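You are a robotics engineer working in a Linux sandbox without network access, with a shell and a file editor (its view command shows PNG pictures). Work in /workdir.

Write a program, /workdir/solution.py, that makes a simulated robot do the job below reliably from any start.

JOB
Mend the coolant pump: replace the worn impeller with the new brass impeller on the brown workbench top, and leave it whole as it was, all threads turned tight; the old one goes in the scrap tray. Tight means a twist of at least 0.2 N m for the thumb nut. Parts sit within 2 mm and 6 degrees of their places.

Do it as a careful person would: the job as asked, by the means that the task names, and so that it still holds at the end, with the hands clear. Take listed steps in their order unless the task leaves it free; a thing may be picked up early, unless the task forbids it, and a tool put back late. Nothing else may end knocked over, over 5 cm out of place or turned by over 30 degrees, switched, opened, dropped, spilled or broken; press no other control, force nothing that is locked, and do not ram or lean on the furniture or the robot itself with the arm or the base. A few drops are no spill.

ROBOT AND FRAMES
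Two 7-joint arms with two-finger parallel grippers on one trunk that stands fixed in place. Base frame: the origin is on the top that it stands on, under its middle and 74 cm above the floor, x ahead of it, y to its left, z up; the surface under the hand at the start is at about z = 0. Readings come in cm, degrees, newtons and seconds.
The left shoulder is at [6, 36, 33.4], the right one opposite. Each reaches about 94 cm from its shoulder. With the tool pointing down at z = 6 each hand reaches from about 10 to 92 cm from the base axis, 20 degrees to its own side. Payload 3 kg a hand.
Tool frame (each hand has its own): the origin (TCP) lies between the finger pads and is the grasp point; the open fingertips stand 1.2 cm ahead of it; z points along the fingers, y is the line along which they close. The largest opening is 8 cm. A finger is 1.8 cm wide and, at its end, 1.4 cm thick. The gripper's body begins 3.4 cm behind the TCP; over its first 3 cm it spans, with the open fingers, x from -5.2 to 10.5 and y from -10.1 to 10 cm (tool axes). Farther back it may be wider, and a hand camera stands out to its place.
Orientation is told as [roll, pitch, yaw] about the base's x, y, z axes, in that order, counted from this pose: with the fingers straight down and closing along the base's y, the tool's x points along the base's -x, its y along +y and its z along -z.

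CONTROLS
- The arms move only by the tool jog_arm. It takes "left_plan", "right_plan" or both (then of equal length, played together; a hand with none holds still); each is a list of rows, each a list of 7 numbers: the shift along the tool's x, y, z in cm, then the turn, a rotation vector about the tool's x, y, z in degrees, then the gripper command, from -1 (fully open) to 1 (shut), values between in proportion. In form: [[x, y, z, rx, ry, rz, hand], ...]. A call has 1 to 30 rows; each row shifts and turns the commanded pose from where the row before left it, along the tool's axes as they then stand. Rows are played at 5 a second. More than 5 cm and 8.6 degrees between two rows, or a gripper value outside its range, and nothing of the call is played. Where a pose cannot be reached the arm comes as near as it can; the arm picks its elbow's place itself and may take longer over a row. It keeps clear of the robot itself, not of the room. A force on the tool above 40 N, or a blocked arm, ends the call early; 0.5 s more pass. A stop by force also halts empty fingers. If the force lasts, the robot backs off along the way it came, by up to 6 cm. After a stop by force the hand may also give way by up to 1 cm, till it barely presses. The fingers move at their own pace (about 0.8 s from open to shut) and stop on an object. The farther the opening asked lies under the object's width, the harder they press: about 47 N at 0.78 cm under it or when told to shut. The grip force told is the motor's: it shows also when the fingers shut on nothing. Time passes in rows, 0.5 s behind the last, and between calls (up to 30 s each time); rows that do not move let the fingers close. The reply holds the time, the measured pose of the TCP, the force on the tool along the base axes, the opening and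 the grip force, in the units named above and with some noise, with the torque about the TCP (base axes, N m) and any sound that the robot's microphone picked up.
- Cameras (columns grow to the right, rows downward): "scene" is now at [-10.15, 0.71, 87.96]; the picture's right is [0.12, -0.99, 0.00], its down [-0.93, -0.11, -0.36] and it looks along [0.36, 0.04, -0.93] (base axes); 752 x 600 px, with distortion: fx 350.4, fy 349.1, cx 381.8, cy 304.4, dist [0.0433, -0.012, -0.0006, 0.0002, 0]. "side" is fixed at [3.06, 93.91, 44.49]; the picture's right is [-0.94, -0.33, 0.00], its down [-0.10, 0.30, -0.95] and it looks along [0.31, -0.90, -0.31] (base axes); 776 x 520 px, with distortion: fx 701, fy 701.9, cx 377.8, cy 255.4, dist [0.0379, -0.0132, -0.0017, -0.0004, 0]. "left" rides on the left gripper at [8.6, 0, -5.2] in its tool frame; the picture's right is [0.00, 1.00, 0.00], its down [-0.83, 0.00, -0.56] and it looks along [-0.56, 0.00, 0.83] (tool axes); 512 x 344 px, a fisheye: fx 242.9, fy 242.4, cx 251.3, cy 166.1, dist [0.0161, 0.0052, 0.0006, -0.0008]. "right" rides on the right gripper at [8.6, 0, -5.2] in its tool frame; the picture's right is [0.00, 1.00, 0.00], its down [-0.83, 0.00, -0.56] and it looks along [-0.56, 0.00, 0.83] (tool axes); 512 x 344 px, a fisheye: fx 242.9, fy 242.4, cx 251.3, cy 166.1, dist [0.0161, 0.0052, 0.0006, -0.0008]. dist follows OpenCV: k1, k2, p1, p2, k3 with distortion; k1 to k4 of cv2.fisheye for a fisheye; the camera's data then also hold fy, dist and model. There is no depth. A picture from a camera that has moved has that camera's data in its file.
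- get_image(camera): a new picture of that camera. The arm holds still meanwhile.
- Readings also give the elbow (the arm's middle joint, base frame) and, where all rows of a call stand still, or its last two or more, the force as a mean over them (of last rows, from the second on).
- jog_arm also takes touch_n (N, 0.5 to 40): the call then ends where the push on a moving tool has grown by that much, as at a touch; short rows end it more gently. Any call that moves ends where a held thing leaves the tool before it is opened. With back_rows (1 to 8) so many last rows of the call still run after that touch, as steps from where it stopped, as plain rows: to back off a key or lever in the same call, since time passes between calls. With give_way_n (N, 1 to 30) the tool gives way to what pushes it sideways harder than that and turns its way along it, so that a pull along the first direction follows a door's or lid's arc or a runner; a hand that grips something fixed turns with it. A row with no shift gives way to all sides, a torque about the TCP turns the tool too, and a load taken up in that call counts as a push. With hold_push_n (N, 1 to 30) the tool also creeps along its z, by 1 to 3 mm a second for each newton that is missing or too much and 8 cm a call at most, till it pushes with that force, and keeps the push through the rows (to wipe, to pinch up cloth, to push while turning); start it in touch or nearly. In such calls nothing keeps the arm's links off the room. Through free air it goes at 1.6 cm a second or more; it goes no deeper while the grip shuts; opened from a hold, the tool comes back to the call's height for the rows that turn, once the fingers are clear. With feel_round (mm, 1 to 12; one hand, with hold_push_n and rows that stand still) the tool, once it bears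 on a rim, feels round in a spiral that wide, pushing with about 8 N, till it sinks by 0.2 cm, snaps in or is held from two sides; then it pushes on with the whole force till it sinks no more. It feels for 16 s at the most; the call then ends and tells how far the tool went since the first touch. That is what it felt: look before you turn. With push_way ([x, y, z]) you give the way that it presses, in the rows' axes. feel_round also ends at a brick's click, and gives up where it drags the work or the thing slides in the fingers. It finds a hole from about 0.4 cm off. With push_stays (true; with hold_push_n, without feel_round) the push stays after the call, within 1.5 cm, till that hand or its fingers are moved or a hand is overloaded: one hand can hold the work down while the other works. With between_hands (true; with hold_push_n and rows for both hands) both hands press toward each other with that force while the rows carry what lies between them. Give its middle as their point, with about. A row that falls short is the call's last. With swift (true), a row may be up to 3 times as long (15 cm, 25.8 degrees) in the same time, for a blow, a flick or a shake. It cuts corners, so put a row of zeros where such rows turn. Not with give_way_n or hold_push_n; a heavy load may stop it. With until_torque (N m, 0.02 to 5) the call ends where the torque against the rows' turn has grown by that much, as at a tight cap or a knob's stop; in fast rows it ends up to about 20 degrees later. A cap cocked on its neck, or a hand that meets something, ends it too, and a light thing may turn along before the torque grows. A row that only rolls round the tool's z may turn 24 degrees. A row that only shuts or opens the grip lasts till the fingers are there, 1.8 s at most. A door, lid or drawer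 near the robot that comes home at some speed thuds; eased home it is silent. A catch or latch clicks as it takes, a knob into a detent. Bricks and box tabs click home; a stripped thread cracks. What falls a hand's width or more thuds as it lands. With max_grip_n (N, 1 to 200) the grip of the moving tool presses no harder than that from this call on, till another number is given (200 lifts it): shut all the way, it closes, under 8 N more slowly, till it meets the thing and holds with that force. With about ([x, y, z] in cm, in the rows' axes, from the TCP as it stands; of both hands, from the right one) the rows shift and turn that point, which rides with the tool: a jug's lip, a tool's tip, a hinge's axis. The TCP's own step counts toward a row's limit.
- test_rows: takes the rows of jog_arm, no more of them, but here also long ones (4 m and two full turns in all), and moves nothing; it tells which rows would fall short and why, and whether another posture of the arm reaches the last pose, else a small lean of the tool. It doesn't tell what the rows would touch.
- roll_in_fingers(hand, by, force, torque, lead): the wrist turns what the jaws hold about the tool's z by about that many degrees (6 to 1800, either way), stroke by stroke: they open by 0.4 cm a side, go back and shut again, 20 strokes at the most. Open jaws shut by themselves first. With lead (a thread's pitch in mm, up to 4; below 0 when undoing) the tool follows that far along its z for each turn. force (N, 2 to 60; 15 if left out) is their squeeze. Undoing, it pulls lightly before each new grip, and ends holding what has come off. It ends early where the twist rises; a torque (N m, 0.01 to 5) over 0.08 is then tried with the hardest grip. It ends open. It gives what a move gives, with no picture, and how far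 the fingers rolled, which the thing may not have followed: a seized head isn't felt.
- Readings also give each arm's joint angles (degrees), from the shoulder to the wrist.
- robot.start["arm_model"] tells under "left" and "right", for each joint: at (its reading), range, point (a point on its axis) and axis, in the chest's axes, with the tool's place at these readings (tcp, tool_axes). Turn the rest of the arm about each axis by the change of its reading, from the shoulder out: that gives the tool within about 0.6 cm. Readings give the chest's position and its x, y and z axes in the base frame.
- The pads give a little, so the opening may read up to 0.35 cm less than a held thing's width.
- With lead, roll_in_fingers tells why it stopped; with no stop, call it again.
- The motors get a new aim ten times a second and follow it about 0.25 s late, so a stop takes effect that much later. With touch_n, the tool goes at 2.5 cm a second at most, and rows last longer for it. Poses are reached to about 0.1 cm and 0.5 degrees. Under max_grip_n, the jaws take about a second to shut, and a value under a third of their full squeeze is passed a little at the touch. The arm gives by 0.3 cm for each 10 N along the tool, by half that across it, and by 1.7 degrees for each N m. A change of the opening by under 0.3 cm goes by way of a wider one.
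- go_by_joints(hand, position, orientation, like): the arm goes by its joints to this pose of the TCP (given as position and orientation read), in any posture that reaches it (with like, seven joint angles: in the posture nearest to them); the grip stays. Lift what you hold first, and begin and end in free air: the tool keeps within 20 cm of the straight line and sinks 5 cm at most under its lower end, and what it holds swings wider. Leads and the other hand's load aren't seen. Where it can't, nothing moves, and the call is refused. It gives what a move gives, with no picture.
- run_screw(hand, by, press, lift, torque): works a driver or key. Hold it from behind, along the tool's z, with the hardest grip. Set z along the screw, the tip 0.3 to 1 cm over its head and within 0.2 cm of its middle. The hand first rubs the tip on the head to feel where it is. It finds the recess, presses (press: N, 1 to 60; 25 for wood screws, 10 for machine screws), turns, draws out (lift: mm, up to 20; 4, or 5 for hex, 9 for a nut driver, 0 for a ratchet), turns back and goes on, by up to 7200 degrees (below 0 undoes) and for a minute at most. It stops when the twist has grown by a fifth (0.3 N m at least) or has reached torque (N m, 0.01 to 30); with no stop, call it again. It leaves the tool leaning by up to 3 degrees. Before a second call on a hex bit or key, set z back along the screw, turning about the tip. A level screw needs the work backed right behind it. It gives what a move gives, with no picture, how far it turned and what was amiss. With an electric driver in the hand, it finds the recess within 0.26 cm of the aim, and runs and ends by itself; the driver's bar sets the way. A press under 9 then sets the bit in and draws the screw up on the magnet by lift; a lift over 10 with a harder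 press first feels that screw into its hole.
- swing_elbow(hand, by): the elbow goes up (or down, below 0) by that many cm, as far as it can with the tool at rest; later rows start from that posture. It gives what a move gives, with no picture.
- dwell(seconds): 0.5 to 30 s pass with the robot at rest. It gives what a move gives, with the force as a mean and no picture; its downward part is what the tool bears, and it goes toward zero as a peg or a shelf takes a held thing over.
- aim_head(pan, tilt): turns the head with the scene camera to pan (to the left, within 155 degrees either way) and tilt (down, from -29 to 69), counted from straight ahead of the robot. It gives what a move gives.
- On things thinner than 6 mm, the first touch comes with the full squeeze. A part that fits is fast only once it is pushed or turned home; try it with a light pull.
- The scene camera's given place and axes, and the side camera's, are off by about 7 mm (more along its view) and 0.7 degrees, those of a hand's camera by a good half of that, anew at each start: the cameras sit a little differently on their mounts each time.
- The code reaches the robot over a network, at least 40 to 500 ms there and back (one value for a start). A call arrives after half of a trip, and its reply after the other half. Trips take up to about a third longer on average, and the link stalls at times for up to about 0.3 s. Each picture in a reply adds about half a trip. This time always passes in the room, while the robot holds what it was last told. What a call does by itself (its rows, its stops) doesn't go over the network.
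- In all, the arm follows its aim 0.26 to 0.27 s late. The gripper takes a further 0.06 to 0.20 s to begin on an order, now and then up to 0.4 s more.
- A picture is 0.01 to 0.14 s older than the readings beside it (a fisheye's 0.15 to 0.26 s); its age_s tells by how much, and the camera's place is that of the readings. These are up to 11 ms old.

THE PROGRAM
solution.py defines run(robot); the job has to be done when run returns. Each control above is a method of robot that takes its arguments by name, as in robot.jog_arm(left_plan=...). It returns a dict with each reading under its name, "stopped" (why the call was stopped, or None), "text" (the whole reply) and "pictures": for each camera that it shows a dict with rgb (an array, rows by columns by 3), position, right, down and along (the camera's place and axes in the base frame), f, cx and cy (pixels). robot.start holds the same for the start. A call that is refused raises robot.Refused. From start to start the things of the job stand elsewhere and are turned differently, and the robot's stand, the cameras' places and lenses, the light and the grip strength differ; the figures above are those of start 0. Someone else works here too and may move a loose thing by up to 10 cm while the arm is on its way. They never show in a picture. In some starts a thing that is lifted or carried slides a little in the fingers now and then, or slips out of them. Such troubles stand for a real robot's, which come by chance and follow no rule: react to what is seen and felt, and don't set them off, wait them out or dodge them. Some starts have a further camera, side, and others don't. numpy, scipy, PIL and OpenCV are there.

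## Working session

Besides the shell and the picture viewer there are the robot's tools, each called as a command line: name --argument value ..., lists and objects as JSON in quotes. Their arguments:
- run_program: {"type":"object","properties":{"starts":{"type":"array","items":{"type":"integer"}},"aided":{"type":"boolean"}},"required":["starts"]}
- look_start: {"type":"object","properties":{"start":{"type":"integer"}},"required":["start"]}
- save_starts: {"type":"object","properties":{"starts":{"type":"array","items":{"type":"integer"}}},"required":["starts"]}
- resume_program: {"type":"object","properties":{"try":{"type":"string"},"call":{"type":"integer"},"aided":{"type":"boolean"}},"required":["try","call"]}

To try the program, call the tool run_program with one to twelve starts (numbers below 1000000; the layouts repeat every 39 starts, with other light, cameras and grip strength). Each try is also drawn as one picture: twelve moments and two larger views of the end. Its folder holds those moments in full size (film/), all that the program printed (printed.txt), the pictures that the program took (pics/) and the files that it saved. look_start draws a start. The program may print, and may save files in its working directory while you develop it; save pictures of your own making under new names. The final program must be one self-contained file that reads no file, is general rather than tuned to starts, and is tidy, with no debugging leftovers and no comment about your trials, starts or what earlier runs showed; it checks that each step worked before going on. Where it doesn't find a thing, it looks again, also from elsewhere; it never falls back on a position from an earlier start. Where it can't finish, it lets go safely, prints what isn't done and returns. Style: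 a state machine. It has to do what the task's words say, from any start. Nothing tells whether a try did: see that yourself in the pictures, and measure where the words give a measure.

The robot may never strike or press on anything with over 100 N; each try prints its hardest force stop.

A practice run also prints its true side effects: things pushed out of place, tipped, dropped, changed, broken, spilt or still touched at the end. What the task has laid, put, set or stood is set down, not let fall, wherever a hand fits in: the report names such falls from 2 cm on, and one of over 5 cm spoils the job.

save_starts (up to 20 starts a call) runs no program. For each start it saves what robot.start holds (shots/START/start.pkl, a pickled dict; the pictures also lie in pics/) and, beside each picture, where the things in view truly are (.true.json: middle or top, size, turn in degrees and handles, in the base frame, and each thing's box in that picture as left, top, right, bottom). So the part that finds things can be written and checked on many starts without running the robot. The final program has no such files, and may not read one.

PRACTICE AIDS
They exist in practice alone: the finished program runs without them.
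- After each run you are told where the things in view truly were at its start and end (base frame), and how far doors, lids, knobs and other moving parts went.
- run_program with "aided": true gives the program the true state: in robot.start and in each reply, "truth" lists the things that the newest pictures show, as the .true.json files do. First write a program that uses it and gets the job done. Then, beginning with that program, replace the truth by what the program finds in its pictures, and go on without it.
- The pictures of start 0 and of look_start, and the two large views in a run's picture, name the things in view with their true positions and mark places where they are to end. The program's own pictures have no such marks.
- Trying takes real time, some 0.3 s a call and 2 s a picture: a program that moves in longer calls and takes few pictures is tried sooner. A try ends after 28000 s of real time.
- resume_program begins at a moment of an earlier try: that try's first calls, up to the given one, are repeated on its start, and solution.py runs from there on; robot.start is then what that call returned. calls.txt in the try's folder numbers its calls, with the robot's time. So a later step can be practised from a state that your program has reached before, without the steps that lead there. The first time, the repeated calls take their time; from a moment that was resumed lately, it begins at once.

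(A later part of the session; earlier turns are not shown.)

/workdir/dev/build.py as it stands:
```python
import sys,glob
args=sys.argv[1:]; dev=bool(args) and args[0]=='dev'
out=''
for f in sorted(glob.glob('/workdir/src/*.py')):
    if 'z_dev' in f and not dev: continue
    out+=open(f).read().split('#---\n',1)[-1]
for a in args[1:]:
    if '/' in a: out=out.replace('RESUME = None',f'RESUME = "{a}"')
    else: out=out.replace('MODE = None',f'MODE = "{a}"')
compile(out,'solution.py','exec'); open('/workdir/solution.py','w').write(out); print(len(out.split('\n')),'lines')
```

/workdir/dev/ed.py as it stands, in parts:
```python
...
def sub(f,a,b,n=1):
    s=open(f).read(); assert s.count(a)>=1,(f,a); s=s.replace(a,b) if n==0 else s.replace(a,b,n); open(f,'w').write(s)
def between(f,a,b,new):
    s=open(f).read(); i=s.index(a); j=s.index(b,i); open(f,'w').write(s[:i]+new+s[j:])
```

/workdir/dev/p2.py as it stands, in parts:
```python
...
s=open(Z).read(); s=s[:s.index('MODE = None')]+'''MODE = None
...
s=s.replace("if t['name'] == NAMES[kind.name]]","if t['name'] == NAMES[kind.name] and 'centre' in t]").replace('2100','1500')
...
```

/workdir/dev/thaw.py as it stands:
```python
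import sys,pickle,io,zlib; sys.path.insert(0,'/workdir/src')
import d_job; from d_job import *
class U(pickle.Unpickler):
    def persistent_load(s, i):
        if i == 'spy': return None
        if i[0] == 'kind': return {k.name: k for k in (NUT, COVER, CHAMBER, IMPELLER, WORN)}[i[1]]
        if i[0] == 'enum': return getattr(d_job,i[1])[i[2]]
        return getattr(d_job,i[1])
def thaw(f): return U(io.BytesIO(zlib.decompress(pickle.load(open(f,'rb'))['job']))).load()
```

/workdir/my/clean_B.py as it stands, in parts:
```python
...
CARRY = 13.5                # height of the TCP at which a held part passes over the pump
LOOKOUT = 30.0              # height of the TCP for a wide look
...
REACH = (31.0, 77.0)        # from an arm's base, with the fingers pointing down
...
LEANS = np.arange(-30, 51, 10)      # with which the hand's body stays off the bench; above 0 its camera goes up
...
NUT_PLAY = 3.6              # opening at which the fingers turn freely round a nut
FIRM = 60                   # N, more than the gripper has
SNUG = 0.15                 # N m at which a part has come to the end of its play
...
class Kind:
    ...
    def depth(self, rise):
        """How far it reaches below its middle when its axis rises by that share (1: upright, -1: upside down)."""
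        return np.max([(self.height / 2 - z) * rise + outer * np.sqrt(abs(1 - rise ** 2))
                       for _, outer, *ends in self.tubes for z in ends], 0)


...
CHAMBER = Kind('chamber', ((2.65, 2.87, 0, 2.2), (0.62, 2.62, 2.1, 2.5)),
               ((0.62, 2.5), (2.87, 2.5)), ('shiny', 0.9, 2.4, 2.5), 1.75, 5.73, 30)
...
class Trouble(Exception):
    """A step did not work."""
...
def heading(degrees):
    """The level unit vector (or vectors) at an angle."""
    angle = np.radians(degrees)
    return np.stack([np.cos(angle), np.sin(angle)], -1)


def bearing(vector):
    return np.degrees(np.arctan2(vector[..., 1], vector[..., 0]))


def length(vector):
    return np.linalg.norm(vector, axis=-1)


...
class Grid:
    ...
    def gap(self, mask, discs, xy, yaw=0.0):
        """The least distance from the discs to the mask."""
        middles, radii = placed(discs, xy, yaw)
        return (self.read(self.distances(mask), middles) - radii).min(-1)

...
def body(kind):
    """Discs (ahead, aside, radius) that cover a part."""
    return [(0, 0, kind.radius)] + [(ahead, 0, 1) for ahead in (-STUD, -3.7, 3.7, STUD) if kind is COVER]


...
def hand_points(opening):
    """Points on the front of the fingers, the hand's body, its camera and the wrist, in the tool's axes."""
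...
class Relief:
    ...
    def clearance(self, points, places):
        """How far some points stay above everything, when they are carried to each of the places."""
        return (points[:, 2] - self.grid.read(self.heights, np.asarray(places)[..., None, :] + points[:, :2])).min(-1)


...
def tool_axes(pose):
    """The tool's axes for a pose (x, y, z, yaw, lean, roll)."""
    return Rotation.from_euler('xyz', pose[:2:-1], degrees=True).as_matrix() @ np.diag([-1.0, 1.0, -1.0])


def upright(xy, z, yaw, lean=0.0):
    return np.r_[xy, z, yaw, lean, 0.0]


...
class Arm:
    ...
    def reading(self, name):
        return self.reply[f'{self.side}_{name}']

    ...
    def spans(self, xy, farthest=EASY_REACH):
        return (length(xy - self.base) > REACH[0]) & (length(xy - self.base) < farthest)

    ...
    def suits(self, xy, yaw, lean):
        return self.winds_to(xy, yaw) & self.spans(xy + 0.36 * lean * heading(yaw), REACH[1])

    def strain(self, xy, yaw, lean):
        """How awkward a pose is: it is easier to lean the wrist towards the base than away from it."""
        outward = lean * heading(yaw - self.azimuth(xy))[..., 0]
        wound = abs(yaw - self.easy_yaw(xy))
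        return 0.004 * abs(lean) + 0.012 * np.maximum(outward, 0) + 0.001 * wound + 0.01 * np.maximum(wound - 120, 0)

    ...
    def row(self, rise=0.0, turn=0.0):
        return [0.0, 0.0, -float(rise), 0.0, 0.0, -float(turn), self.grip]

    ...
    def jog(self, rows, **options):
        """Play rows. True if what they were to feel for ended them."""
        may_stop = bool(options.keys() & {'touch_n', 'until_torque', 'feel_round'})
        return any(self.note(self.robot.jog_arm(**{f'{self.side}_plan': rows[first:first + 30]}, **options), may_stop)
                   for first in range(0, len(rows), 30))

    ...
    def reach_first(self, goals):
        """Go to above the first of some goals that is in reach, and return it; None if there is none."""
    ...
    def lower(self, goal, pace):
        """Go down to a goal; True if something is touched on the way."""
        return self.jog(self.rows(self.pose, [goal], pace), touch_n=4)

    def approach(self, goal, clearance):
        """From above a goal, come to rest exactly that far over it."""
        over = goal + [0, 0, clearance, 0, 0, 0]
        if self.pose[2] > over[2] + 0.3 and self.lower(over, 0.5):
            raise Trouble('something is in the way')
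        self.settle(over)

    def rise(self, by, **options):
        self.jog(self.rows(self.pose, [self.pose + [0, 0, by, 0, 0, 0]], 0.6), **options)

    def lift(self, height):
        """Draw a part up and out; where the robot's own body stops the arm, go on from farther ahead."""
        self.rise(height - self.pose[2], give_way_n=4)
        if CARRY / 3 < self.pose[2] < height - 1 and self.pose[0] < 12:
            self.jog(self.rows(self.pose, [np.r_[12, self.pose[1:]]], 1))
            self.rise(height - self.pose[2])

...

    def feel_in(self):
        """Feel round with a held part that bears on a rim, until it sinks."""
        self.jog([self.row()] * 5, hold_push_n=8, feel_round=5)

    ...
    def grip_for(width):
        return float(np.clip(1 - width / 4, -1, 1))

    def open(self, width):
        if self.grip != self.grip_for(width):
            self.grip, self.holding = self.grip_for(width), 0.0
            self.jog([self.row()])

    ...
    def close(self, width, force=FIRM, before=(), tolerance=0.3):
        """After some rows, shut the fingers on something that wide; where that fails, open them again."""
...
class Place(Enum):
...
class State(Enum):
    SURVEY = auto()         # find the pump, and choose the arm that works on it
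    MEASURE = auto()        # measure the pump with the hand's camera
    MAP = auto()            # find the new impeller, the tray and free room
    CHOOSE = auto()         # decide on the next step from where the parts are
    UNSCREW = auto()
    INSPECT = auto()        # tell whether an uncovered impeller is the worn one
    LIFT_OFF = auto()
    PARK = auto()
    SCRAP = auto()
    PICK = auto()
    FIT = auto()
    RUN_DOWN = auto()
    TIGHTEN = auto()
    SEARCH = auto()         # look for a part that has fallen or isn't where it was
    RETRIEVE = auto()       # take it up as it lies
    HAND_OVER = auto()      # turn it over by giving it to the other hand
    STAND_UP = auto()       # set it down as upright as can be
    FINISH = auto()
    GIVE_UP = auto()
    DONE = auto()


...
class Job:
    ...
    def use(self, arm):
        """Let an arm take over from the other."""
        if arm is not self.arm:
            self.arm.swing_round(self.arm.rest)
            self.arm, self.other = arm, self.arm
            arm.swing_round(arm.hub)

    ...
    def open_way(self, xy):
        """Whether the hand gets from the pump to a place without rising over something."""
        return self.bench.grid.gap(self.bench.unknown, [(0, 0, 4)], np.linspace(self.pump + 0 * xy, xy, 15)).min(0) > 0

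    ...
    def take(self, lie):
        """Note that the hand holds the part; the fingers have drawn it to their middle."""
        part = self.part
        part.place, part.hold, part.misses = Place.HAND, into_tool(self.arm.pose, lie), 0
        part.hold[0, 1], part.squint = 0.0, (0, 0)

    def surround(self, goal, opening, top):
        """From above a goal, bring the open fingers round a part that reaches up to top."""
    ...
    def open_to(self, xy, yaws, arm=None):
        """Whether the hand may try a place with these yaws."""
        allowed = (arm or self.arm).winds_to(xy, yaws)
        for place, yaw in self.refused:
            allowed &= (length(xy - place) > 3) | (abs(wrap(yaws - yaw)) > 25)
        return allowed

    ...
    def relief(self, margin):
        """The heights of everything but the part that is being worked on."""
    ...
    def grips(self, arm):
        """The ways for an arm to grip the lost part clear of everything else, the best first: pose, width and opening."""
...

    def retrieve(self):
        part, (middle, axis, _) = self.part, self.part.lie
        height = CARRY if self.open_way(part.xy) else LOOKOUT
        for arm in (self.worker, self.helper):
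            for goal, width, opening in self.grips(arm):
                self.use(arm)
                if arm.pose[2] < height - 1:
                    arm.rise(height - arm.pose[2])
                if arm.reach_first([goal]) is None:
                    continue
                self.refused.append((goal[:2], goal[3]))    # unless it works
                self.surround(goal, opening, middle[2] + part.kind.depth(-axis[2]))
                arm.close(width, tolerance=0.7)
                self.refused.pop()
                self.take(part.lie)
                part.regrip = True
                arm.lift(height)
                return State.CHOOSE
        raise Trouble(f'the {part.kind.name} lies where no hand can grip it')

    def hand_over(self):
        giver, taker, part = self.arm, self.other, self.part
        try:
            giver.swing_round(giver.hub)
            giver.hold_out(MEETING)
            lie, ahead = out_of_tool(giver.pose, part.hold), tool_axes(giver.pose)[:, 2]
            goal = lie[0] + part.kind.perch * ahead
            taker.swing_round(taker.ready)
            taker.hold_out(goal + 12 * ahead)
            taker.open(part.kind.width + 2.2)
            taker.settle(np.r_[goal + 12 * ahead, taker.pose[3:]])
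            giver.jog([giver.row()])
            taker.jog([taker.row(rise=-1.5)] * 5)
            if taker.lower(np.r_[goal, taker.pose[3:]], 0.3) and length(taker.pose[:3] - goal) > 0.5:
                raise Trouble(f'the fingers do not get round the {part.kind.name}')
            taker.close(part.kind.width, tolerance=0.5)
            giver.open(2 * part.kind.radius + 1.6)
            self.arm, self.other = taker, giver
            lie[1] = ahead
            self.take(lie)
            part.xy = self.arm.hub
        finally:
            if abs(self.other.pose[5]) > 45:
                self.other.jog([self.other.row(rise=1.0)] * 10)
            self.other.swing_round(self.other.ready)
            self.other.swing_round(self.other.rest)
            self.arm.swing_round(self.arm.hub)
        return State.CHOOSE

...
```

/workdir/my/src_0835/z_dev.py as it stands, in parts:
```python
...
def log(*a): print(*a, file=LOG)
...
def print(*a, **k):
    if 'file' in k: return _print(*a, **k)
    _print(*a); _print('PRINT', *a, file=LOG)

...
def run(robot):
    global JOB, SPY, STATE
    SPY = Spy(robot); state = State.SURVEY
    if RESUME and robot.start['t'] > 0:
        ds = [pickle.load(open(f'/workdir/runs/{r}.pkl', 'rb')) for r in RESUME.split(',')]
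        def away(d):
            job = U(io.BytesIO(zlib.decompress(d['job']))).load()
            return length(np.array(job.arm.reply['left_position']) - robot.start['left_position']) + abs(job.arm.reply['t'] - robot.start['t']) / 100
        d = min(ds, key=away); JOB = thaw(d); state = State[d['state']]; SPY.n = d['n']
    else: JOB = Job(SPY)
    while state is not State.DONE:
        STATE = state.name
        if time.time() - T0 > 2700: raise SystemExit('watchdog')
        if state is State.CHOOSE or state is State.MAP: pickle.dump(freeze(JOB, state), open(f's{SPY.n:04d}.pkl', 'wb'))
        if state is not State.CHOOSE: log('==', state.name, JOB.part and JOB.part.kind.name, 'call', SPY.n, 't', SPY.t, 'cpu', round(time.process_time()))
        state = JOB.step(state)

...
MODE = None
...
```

View /workdir/my/m206b.png

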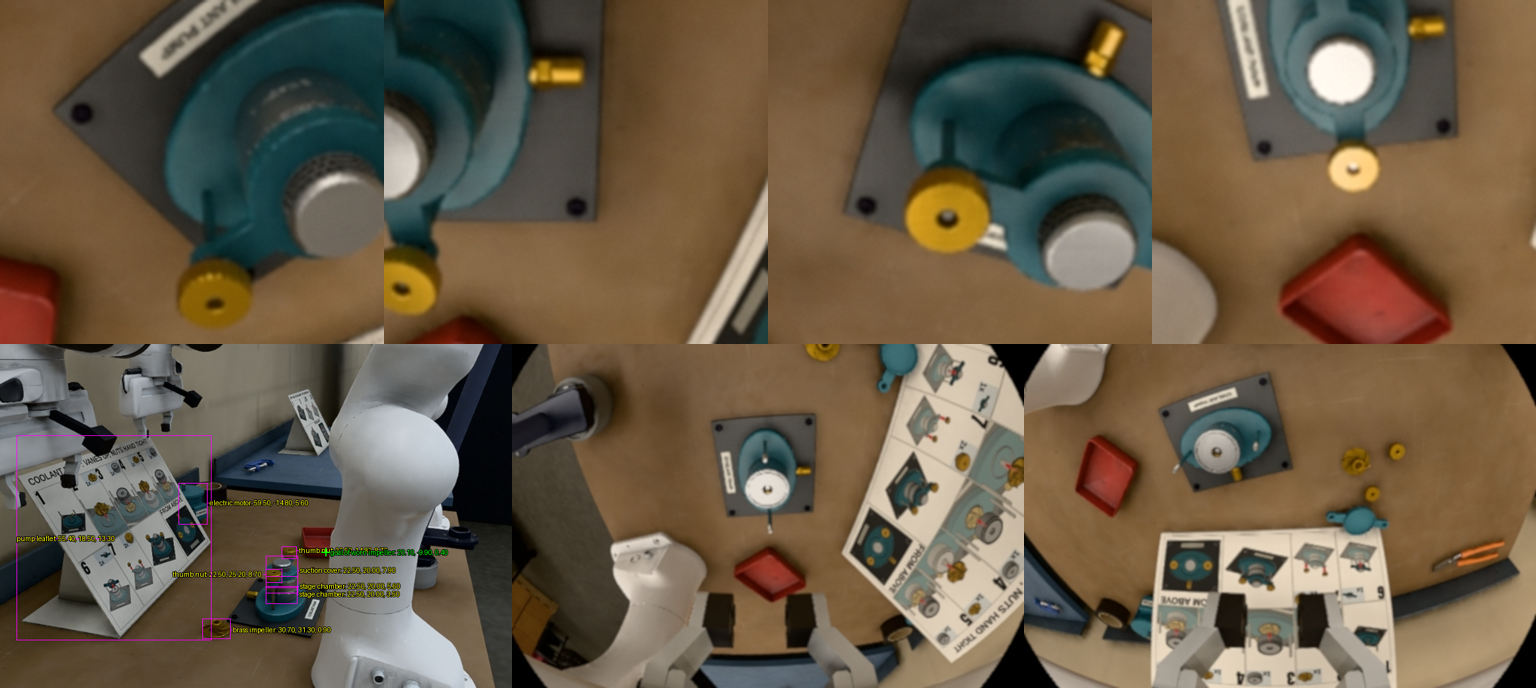

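```bash
cd /workdir && grep -l "no hand can grip" runs/0{3[0-9],4[0-2]}_*/printed.txt | while read f; do echo $f $(grep -c "no hand can grip" $f) $(tail -1 $f | cut -c1-60); done; sed -n '/^class Grid/,/^class View/p' src/a_vision.py | head -90; cat dev/ed.py
```

```text
runs/038_start15/printed.txt 5 Not done: the thumb nut is not on the pump; the worn impelle
runs/041_start29/printed.txt 5 Not done: the chamber is not on the pump; the impeller is no
runs/042_start206/printed.txt 5 Not done: the cover is not on the pump; the thumb nut is not
class Grid:
    """Square cells on a level plane; rows run along x, columns along y."""

    def __init__(self, centre, half, cell):
        steps = np.arange(-round(half / cell), round(half / cell) + 1) * cell
        self.cell = cell
        self.xy = np.asarray(centre, float) + np.stack(np.meshgrid(steps, steps, indexing='ij'), -1)

    def index(self, xy):
        index = np.rint((np.asarray(xy) - self.xy[0, 0]) / self.cell).astype(int).clip(0, len(self.xy) - 1)
        return index[..., 0], index[..., 1]

    def read(self, layer, xy):
        return layer[self.index(xy)]

    def best(self, score):
        index = np.unravel_index(np.argmax(score), score.shape)
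        return self.xy[index], float(score[index])

    def within(self, xy, reach):
        return length(self.xy - xy) <= reach

    def paint(self, discs, xy, yaw):
        middles, radii = placed(discs, xy, yaw)
        return (length(self.xy[:, :, None] - middles) <= radii).any(-1)

    def distances(self, mask):
        return cv2.distanceTransform((~mask).astype(np.uint8), cv2.DIST_L2, 5) * self.cell

    def gap(self, mask, discs, xy, yaw=0.0):
        """The least distance from the discs to the mask."""
        middles, radii = placed(discs, xy, yaw)
        return (self.read(self.distances(mask), middles) - radii).min(-1)

    def offsets(self, reach):
        return Grid((0, 0), reach, self.cell).xy

    @staticmethod
    def match(layer, kernel):
        if kernel.ndim == 3:
            return sum(Grid.match(layer[..., k], kernel[..., k]) for k in range(kernel.shape[2]))
        return cv2.filter2D(layer.astype(np.float32), -1, kernel.astype(np.float32), borderType=cv2.BORDER_CONSTANT)

    def share(self, mask, inner, outer):
        """For each cell, how much of the ring round it is in the mask."""
        distance = length(self.offsets(outer))
        ring = (distance >= inner) & (distance <= outer)
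        return self.match(mask, ring / ring.sum())


# Seeing

def tint(blue, light):
    """How much bluer a colour is than the bench in a shadow that deep."""
    return blue - 0.7 * np.clip(light, -0.6, 0.1)


COLOURS = {
    'bench': lambda red, blue, light: (abs(red) < 0.13) & (abs(tint(blue, light)) < 0.2) & (abs(light + 0.25) < 0.7),
    'brass': lambda red, blue, light: (abs(red) < 0.35) & ((tint(blue, light) < -0.3) | (blue < 0.1) & (light > 0.45)),
    'teal': lambda red, blue, light: (red < -0.42) & (blue > 0.15),
    'red': lambda red, blue, light: (red > 0.28) & (blue > -0.15),
    'steel': lambda red, blue, light: (red > -0.5) & (red < -0.08) & (blue > 0.17),
    'shiny': lambda red, blue, light: COLOURS['steel'](red, blue, light) | (abs(red) < 0.3) & (blue > -0.3) & (light < 0.2),
    'rusty': lambda red, blue, light: (abs(red) < 0.3) & (blue < 0.12) & (light < 0.1),
}


def grain(patch, cell, faint=0.4):
    """For each cell, a vector at twice the angle of the way across its edge; it is up to 1 long where that is clear."""
    dx, dy = np.gradient(cv2.GaussianBlur(patch, (0, 0), 0.8), cell, axis=(0, 1))
    xx, xy, yy = (dx * dx).sum(-1), (dx * dy).sum(-1), (dy * dy).sum(-1)
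    return np.stack([xx - yy, 2 * xy], -1) / (xx + yy + faint)[..., None]


class View:
J='/workdir/src/d_job.py'; A='/workdir/src/c_arm.py'; V='/workdir/src/a_vision.py'; B='/workdir/src/b_bench.py'; Z='/workdir/src/z_dev.py'
def sub(f,a,b,n=1):
    s=open(f).read(); assert s.count(a)>=1,(f,a); s=s.replace(a,b) if n==0 else s.replace(a,b,n); open(f,'w').write(s)
def between(f,a,b,new):
    s=open(f).read(); i=s.index(a); j=s.index(b,i); open(f,'w').write(s[:i]+new+s[j:])
```

```bash
cd /workdir && cp -r src my/src_before_drag && PYTHONPATH=dev python - <<'E'
from ed import *
sub(J, "    RETRIEVE = auto()       # take it up as it lies\n", "    RETRIEVE = auto()       # take it up as it lies\n    DRAG = auto()           # draw it into the open where no grip fits\n")
between(J, "    def retrieve(self):", "    def hand_over(self):", '''    def drags(self, arm):
        """The ways for an arm to drag the lost part into the open, the best first: the pose on top of it, and the shift."""
        part, (middle, axis, lugs), relief = self.part, self.part.lie, self.relief(0.3)
        foot, top = middle[2] - part.kind.depth(axis[2]), middle[2] + part.kind.depth(-axis[2])
        paths = np.linspace(0, 8 * heading(np.arange(0, 360, 15)), 17)
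        room, leeway = (relief.grid.gap(relief.heights > foot + above, discs, part.xy + paths, bearing(lugs))
                        for above, discs in ((0.3, body(part.kind)), (4, [(0, 0, 0)])))
        passable = np.logical_and.accumulate(room > np.minimum(room[0], 0) - 0.3) & arm.spans(part.xy + paths, REACH[1] + 8)
        merit = 2 * np.minimum(room, 3) + np.minimum(leeway, 11) - 0.1 * length(paths)
        gain = np.where(passable, merit - merit[0], 0)
        shift, options = paths[np.unravel_index(np.argmax(gain), gain.shape)], []
        for yaw, lean in product(self.pump_yaw + np.arange(-355, 360, 10), LEANS):
            pose = upright(part.xy, top, yaw, lean)
            points = hand_points(TIPS) @ tool_axes(pose).T
            pose[:3] -= points[points[:, 2] < points[:, 2].min() + 0.01].mean(0)
            way = np.linspace(pose[:2], pose[:2] + shift, 9)
            if gain.max() > 1 and arm.suits(way, yaw, lean).all() and self.open_to(pose[:2], yaw, arm):
                clear = pose[2] + relief.clearance(points, way).min()
                options += [(arm.strain(pose[:2], yaw, lean) - 0.3 * min(clear, 1), pose, shift)] * bool(clear > 0.15)
        return [drag for _, *drag in sorted(options, key=lambda option: option[0])[:60]]

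    @property
    def safe_height(self):
        return CARRY if self.open_way(self.part.xy) else LOOKOUT

    def come_over(self, ways):
        """Bring a hand over the lost part in the first of its ways that is in reach, and return that; None if none is."""
        for arm in (self.worker, self.helper):
            for goal, *rest in ways(arm):
                self.use(arm)
                if arm.pose[2] < self.safe_height - 1:
                    arm.rise(self.safe_height - arm.pose[2])
                if arm.reach_first([goal]) is not None:
                    self.refused.append((goal[:2], goal[3]))    # unless it works
                    return goal, *rest
        return None

    def retrieve(self):
        part, (middle, axis, _) = self.part, self.part.lie
        way = self.come_over(self.grips)
        if way is None:
            return State.DRAG
        goal, width, opening = way
        self.surround(goal, opening, middle[2] + part.kind.depth(-axis[2]))
        self.arm.close(width, tolerance=0.7)
        self.refused.pop()
        self.take(part.lie)
        part.regrip = True
        self.arm.lift(self.safe_height)
        return State.CHOOSE

    def drag(self):
        part, way = self.part, self.come_over(self.drags)
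        if way is None:
            raise Trouble(f'the {part.kind.name} lies where no hand can grip it')
        arm, (goal, shift) = self.arm, way
        arm.open(TIPS)
        arm.approach(goal, 1.6)
        if not arm.lower(goal - [0, 0, 0.8, 0, 0, 0], 0.2) or arm.pose[2] > goal[2] + 0.8:
            raise Trouble(f'the fingertips do not come to rest on the {part.kind.name}')
        arm.slide(shift)
        self.refused.pop()
        part.xy = part.xy + shift
        arm.rise(3.0)
        return State.SEARCH

''')
sub(V, "FIRM = 60 ", "TIPS = 0.3                  # opening at which the fingertips bear on top of a part\nFIRM = 60 ")
sub(A, "    def feel_in(self):", '''    def slide(self, shift):
        """Move level by a shift, bearing down lightly."""
        rows = self.rows(self.pose, [self.pose + np.r_[shift, 0, 0, 0, 0]], 0.4)
        self.jog([self.row()] * 3 + rows, hold_push_n=5, push_way=(-tool_axes(self.pose)[2]).tolist())

    def feel_in(self):''')
open(Z,'a').write('''

if MODE == 'once':
    _choose = Job.choose
    def choose(s):
        state = _choose(s)
        if s.part and s.part.kind is CHAMBER or len(s.troubles) > 2: log('END'); return State.DONE
        return state
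    Job.choose = choose
''')
sub(Z, "if state is State.CHOOSE or state is State.MAP:", "if state in (State.CHOOSE, State.MAP, State.DRAG):")
E
ls runs/038_start15/s*.pkl | tail -8; ls runs/041_start29/s*.pkl | tail -8; grep -E "SIGHT|PRINT" runs/038_start15/log.txt | tail -8;  grep -E "SIGHT|PRINT" runs/041_start29/log.txt | tail -8
```

```text
runs/038_start15/s0041.pkl
runs/038_start15/s0067.pkl
runs/038_start15/s0070.pkl
runs/038_start15/s0097.pkl
runs/038_start15/s0145.pkl
runs/038_start15/s0189.pkl
runs/038_start15/s0233.pkl
runs/038_start15/s0277.pkl
runs/041_start29/s0265.pkl
runs/041_start29/s0298.pkl
runs/041_start29/s0301.pkl
runs/041_start29/s0335.pkl
runs/041_start29/s0383.pkl
runs/041_start29/s0431.pkl
runs/041_start29/s0480.pkl
runs/041_start29/s0532.pkl
PRINT retrieve: the thumb nut lies where no hand can grip it
SIGHT 299 0.85 [1.85 5.91 1.27] 150 lug 180 true ([2.0, 5.6, 1.1], 45, 43.0, 'err', np.float64(0.38))
SIGHT 299 0.19 [17.81 -6.74  2.17] 130 lug 180 true ([2.0, 5.6, 1.1], 45, 43.0, 'err', np.float64(20.09))
SIGHT 299 0.28 [ 20.01 -10.01   0.68] 50 lug 0 true ([33.7, -23.1, 8.7], 0, -45.0, 'err', np.float64(20.57))
SIGHT 299 0.38 [1.95 5.93 2.17] 140 lug 180 true ([2.0, 5.6, 1.1], 45, 43.0, 'err', np.float64(1.12))
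SIGHT 299 0.49 [17.9  -7.17  1.52] 130 lug -180 true ([2.0, 5.6, 1.1], 45, 43.0, 'err', np.float64(20.4))
SIGHT 321 0.86 [1.85 5.91 1.27] 150 lug 180 true ([2.0, 5.6, 1.1], 45, 43.0, 'err', np.float64(0.38))
PRINT Not done: the thumb nut is not on the pump; the worn impeller is not in the scrap tray; the thumb nuts are not known to be tight.
PRINT retrieve: the chamber lies where no hand can grip it
SIGHT 557 1.02 [ 13.01 -25.98   1.19] 180 lug 180 true ([13.0, -26.0, 1.6], 172, -62.0, 'err', np.float64(0.41))
SIGHT 557 0.55 [ 13.53 -25.6    3.53] 180 lug 180 true ([13.0, -26.0, 1.6], 172, -62.0, 'err', np.float64(2.04))
SIGHT 557 0.35 [ 23.2  -25.32   3.24] 30 lug 85 true ([13.0, -26.0, 1.6], 172, -62.0, 'err', np.float64(10.35))
SIGHT 557 0.18 [ 25.67 -10.96   2.16] 20 lug 47 true ([26.0, -1.1, 1.3], 0, -55.0, 'err', np.float64(9.9))
SIGHT 557 0.31 [ 17.3  -23.59   2.98] 100 lug 179 true ([13.0, -26.0, 1.6], 172, -62.0, 'err', np.float64(5.12))
SIGHT 579 1.4 [ 13.01 -26.16   1.19] 180 lug 180 true ([13.0, -26.0, 1.6], 172, -62.0, 'err', np.float64(0.44))
PRINT Not done: the chamber is not on the pump; the impeller is not on the pump; the cover is not on the pump; the thumb nut is not on the pump; the worn impeller is not in the scrap tray; the thumb nuts are not known to be tight.
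```

```bash
cd /workdir && PYTHONPATH=dev python - <<'E'
from ed import *
sub(J, "        if not arm.lower(goal - [0, 0, 0.8, 0, 0, 0], 0.2) or", "        if not arm.lower(goal - [0, 0, part.kind.height - 0.2, 0, 0, 0], 0.2) or")
E
cat > dev/t60.py <<'E'
import sys,time; sys.path.insert(0,'/workdir/dev')
from thaw import *
np.set_printoptions(precision=2,suppress=True)
for f in sys.argv[1:]:
    j=thaw(f); print(f, j.part.kind.name, j.part.lie[0], j.part.lie[1], j.part.lie[2])
    for arm in (j.worker,j.helper):
        t=time.time(); g=j.grips(arm); t1=time.time(); d=j.drags(arm); print(arm.side,len(g),len(d),d[:3],round(t1-t,1),round(time.time()-t1,1))
E
python dev/t60.py runs/038_start15/s0277.pkl runs/041_start29/s0532.pkl && python dev/build.py dev once
```

```text
runs/038_start15/s0277.pkl thumb nut [1.85 5.91 1.27] [-0.25 -0.43 -0.87] [-0.96  0.    0.28]
left 0 0 [] 0.7 0.4
right 0 0 [] 0.7 0.4
runs/041_start29/s0532.pkl chamber [ 13.01 -26.18   1.19] [ 0.  0. -1.] [-1.  0. -0.]
left 0 0 [] 0.7 0.4
right 0 0 [] 0.6 0.3
2044 lines
```

run_program --starts '[206]' --aided true

```text
start 206: the program ran to its end; ended at 269 s after 125 calls; force stops 0; side effects: none; picture: runs/043_start206/film.png
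truly, at the start (base frame, cm): brass impeller middle [36.1, 3.4, 0.9], turned -98.0 degrees; stage chamber middle [27.5, -15.0, 3.5], turned -90.0 degrees; stage chamber middle [27.5, -15.0, 5.6], turned -90.0 degrees; suction cover middle [27.5, -15.0, 7.9], turned -90.0 degrees; thumb nut middle [27.5, -9.8, 8.7], turned -90.0 degrees; thumb nut middle [27.5, -20.2, 8.7], turned -90.0 degrees; scrap top [26.8, -38.7, 0.4], turned -55.0 degrees; pump leaflet middle [54.9, -15.4, 13.3], turned -101.0 degrees; scrap tray middle [26.8, -38.7, 1.5], turned -55.0 degrees; electric motor middle [64.5, -49.8, 5.6], turned -110.0 degrees
truly, at the end (base frame, cm): brass impeller middle [36.1, 3.4, 0.9], turned -98.0 degrees; stage chamber middle [27.5, -15.0, 3.5], turned -90.0 degrees; stage chamber middle [27.5, -15.0, 5.7], turned -90.0 degrees; suction cover middle [27.0, -0.2, 1.3], turned -45.0 degrees; thumb nut middle [35.0, 9.9, 0.8], turned -72.0 degrees; thumb nut middle [42.1, 4.9, 0.8], turned 3.0 degrees; scrap top [26.8, -38.7, 0.4], turned -55.0 degrees; pump leaflet middle [54.9, -15.4, 13.3], turned -101.0 degrees; scrap tray middle [26.8, -38.7, 1.5], turned -55.0 degrees
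```

```bash
cd /workdir && ls runs/043_start206/s*.pkl && tail -22 runs/043_start206/log.txt | cut -c1-170
```

```text
runs/043_start206/s0024.pkl
runs/043_start206/s0038.pkl
runs/043_start206/s0064.pkl
runs/043_start206/s0073.pkl
runs/043_start206/s0100.pkl
runs/043_start206/s0109.pkl
runs/043_start206/s0116.pkl
runs/043_start206/s0125.pkl
  109 image left
SEEN 109 thumb nut 13.5 True err [-0.11 -0.02] yaw 11.9 true [42.1, 4.9, 0.8] 0
== LIFT_OFF cover call 109 t 241.1 cpu 2
  110 test 3 None
  111 t245.0 jog_14  [27.53, -15.15, 13.67] [0.0, 0.1, -89.7] F [0.9, 0.2, 0.4] Tz 0.03 gap 3.96 0.1 el [15, 20, 61] J [56, 19, 11]  
  112 t246.3 jog_1  [27.53, -15.15, 13.68] [0.0, 0.1, -89.6] F [-0.06, 0.05, -0.09] Tz 0.01 gap 7.05 0.0 el [15, 20, 61] J [56, 19, 11]  
  113 t248.1 jog_6 touch=4 [27.51, -14.98, 10.8] [-0.2, -0.2, -90.0] F [0.1, 0.0, 0.5] Tz 0.02 gap 7.05 0.0 el [15, 19, 60] J [58, 22, 9]  
  114 t250.6 jog_9 touch=4 [27.44, -14.89, 8.25] [-0.1, -0.2, -90.0] F [0.2, 0.4, -0.2] Tz 0.01 gap 7.05 0.1 el [16, 18, 59] J [58, 25, 9]  
  115 t252.4 jog_1 max_g=60 [27.48, -14.89, 8.25] [-0.2, -0.1, -90.0] F [-0.27, -0.17, 0.32] Tz -0.02 gap 5.61 47.3 el [16, 17, 59] J [58, 25, 9]  
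  116 t254.2 jog_6  [27.5, -14.89, 11.24] [-0.1, -0.1, -89.9] F [-0.6, 0.1, -1.2] Tz 0.02 gap 5.61 48.2 el [15, 19, 60] J [57, 21, 10]  
== PARK cover call 116 t 254.2 cpu 2
  117 test 4 None
  118 t257.2 jog_11  [26.97, 0.01, 13.56] [-0.1, 0.2, -44.7] F [0.2, -0.2, -1.3] Tz -0.01 gap 5.61 48.0 el [10, 29, 65] J [55, 0, 5]  
  119 t262.3 jog_22 touch=4 [26.94, 0.09, 2.55] [0.1, -0.2, -44.7] F [-0.1, 0.1, -0.8] Tz -0.01 gap 5.61 47.7 el [16, 20, 60] J [56, 21, 2]  
  120 t264.4 jog_9 touch=4 [26.97, -0.07, 1.67] [0.0, -0.2, -45.2] F [-1.1, -0.6, 0.6] Tz 0.0 gap 5.61 48.1 el [17, 19, 59] J [57, 23, 2] STOP stopped in row 7 (left hand
  121 t265.4 jog_1  [26.98, 0.01, 1.65] [0.0, -0.2, -45.2] F [0.34, 0.38, -0.07] Tz -0.01 gap 7.0 0.1 el [17, 19, 59] J [56, 23, 2]  
  122 test 2 None
  123 t267.6 jog_7  [26.99, -0.1, 13.5] [0.0, -0.2, -45.2] F [0.9, -0.2, 0.6] Tz -0.01 gap 7.0 0.2 el [10, 29, 65] J [53, 0, 7]  
  124 t268.5 jog_1  [27.0, -0.11, 13.49] [0.0, -0.2, -45.2] F [-0.15, 0.11, -0.16] Tz -0.02 gap 7.0 0.0 el [10, 29, 65] J [53, 0, 7]  
  125 image left
SEEN 125 cover 13.5 True err [0.11 0.03] yaw -0.3 true [27.0, -0.2, 1.3] 0
END
```

```bash
cd /workdir && PYTHONPATH=dev python - <<'E'
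from ed import *
sub(Z, "state = State[d['state']]; SPY.n = d['n']\n", """state = State[d['state']]; SPY.n = d['n']
        if JOB.held and JOB.arm.reading('finger_gap') < JOB.arm.holding - 2:
            JOB.arm.holding, JOB.arm.grip = 0.0, JOB.arm.grip_for(2.1); JOB.part.place, JOB.part.xy = Place.LOST, np.array([44.0, 0.0])
""")
E
python dev/build.py dev once 043_start206/s0116
```

```text
2046 lines
```

resume_program --try "042_start206" --call 120 --aided true

```text
start 206: the program ran to its end; ended at 822 s after 282 calls; force stops 0; side effects: none; picture: runs/044_start206/film.png
truly, at the start (base frame, cm): brass impeller middle [36.1, 3.4, 0.9], turned -98.0 degrees; stage chamber middle [27.5, -15.0, 3.5], turned -90.0 degrees; stage chamber middle [27.5, -15.0, 5.6], turned -90.0 degrees; suction cover middle [27.5, -15.0, 7.9], turned -90.0 degrees; thumb nut middle [27.5, -9.8, 8.7], turned -90.0 degrees; thumb nut middle [27.5, -20.2, 8.7], turned -90.0 degrees; scrap top [26.8, -38.7, 0.4], turned -55.0 degrees; pump leaflet middle [54.9, -15.4, 13.3], turned -101.0 degrees; scrap tray middle [26.8, -38.7, 1.5], turned -55.0 degrees; electric motor middle [64.5, -49.8, 5.6], turned -110.0 degrees
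truly, at the end (base frame, cm): brass impeller middle [36.1, 3.4, 0.9], turned -98.0 degrees; stage chamber middle [27.5, -15.0, 3.5], turned -90.0 degrees; brass impeller middle [27.5, -15.0, 5.3], turned -90.0 degrees; stage chamber middle [27.5, -15.0, 5.7], turned -90.0 degrees; suction cover middle [25.0, 1.7, 1.3], turned 128.0 degrees; thumb nut middle [35.0, 10.1, 0.8], turned -72.0 degrees; thumb nut middle [41.9, 5.6, 0.8], turned 53.0 degrees; scrap top [26.8, -38.7, 0.4], turned -55.0 degrees; pump leaflet middle [55.1, -15.4, 13.3], turned -101.0 degrees; scrap tray middle [26.8, -38.7, 1.5], turned -55.0 degrees
```

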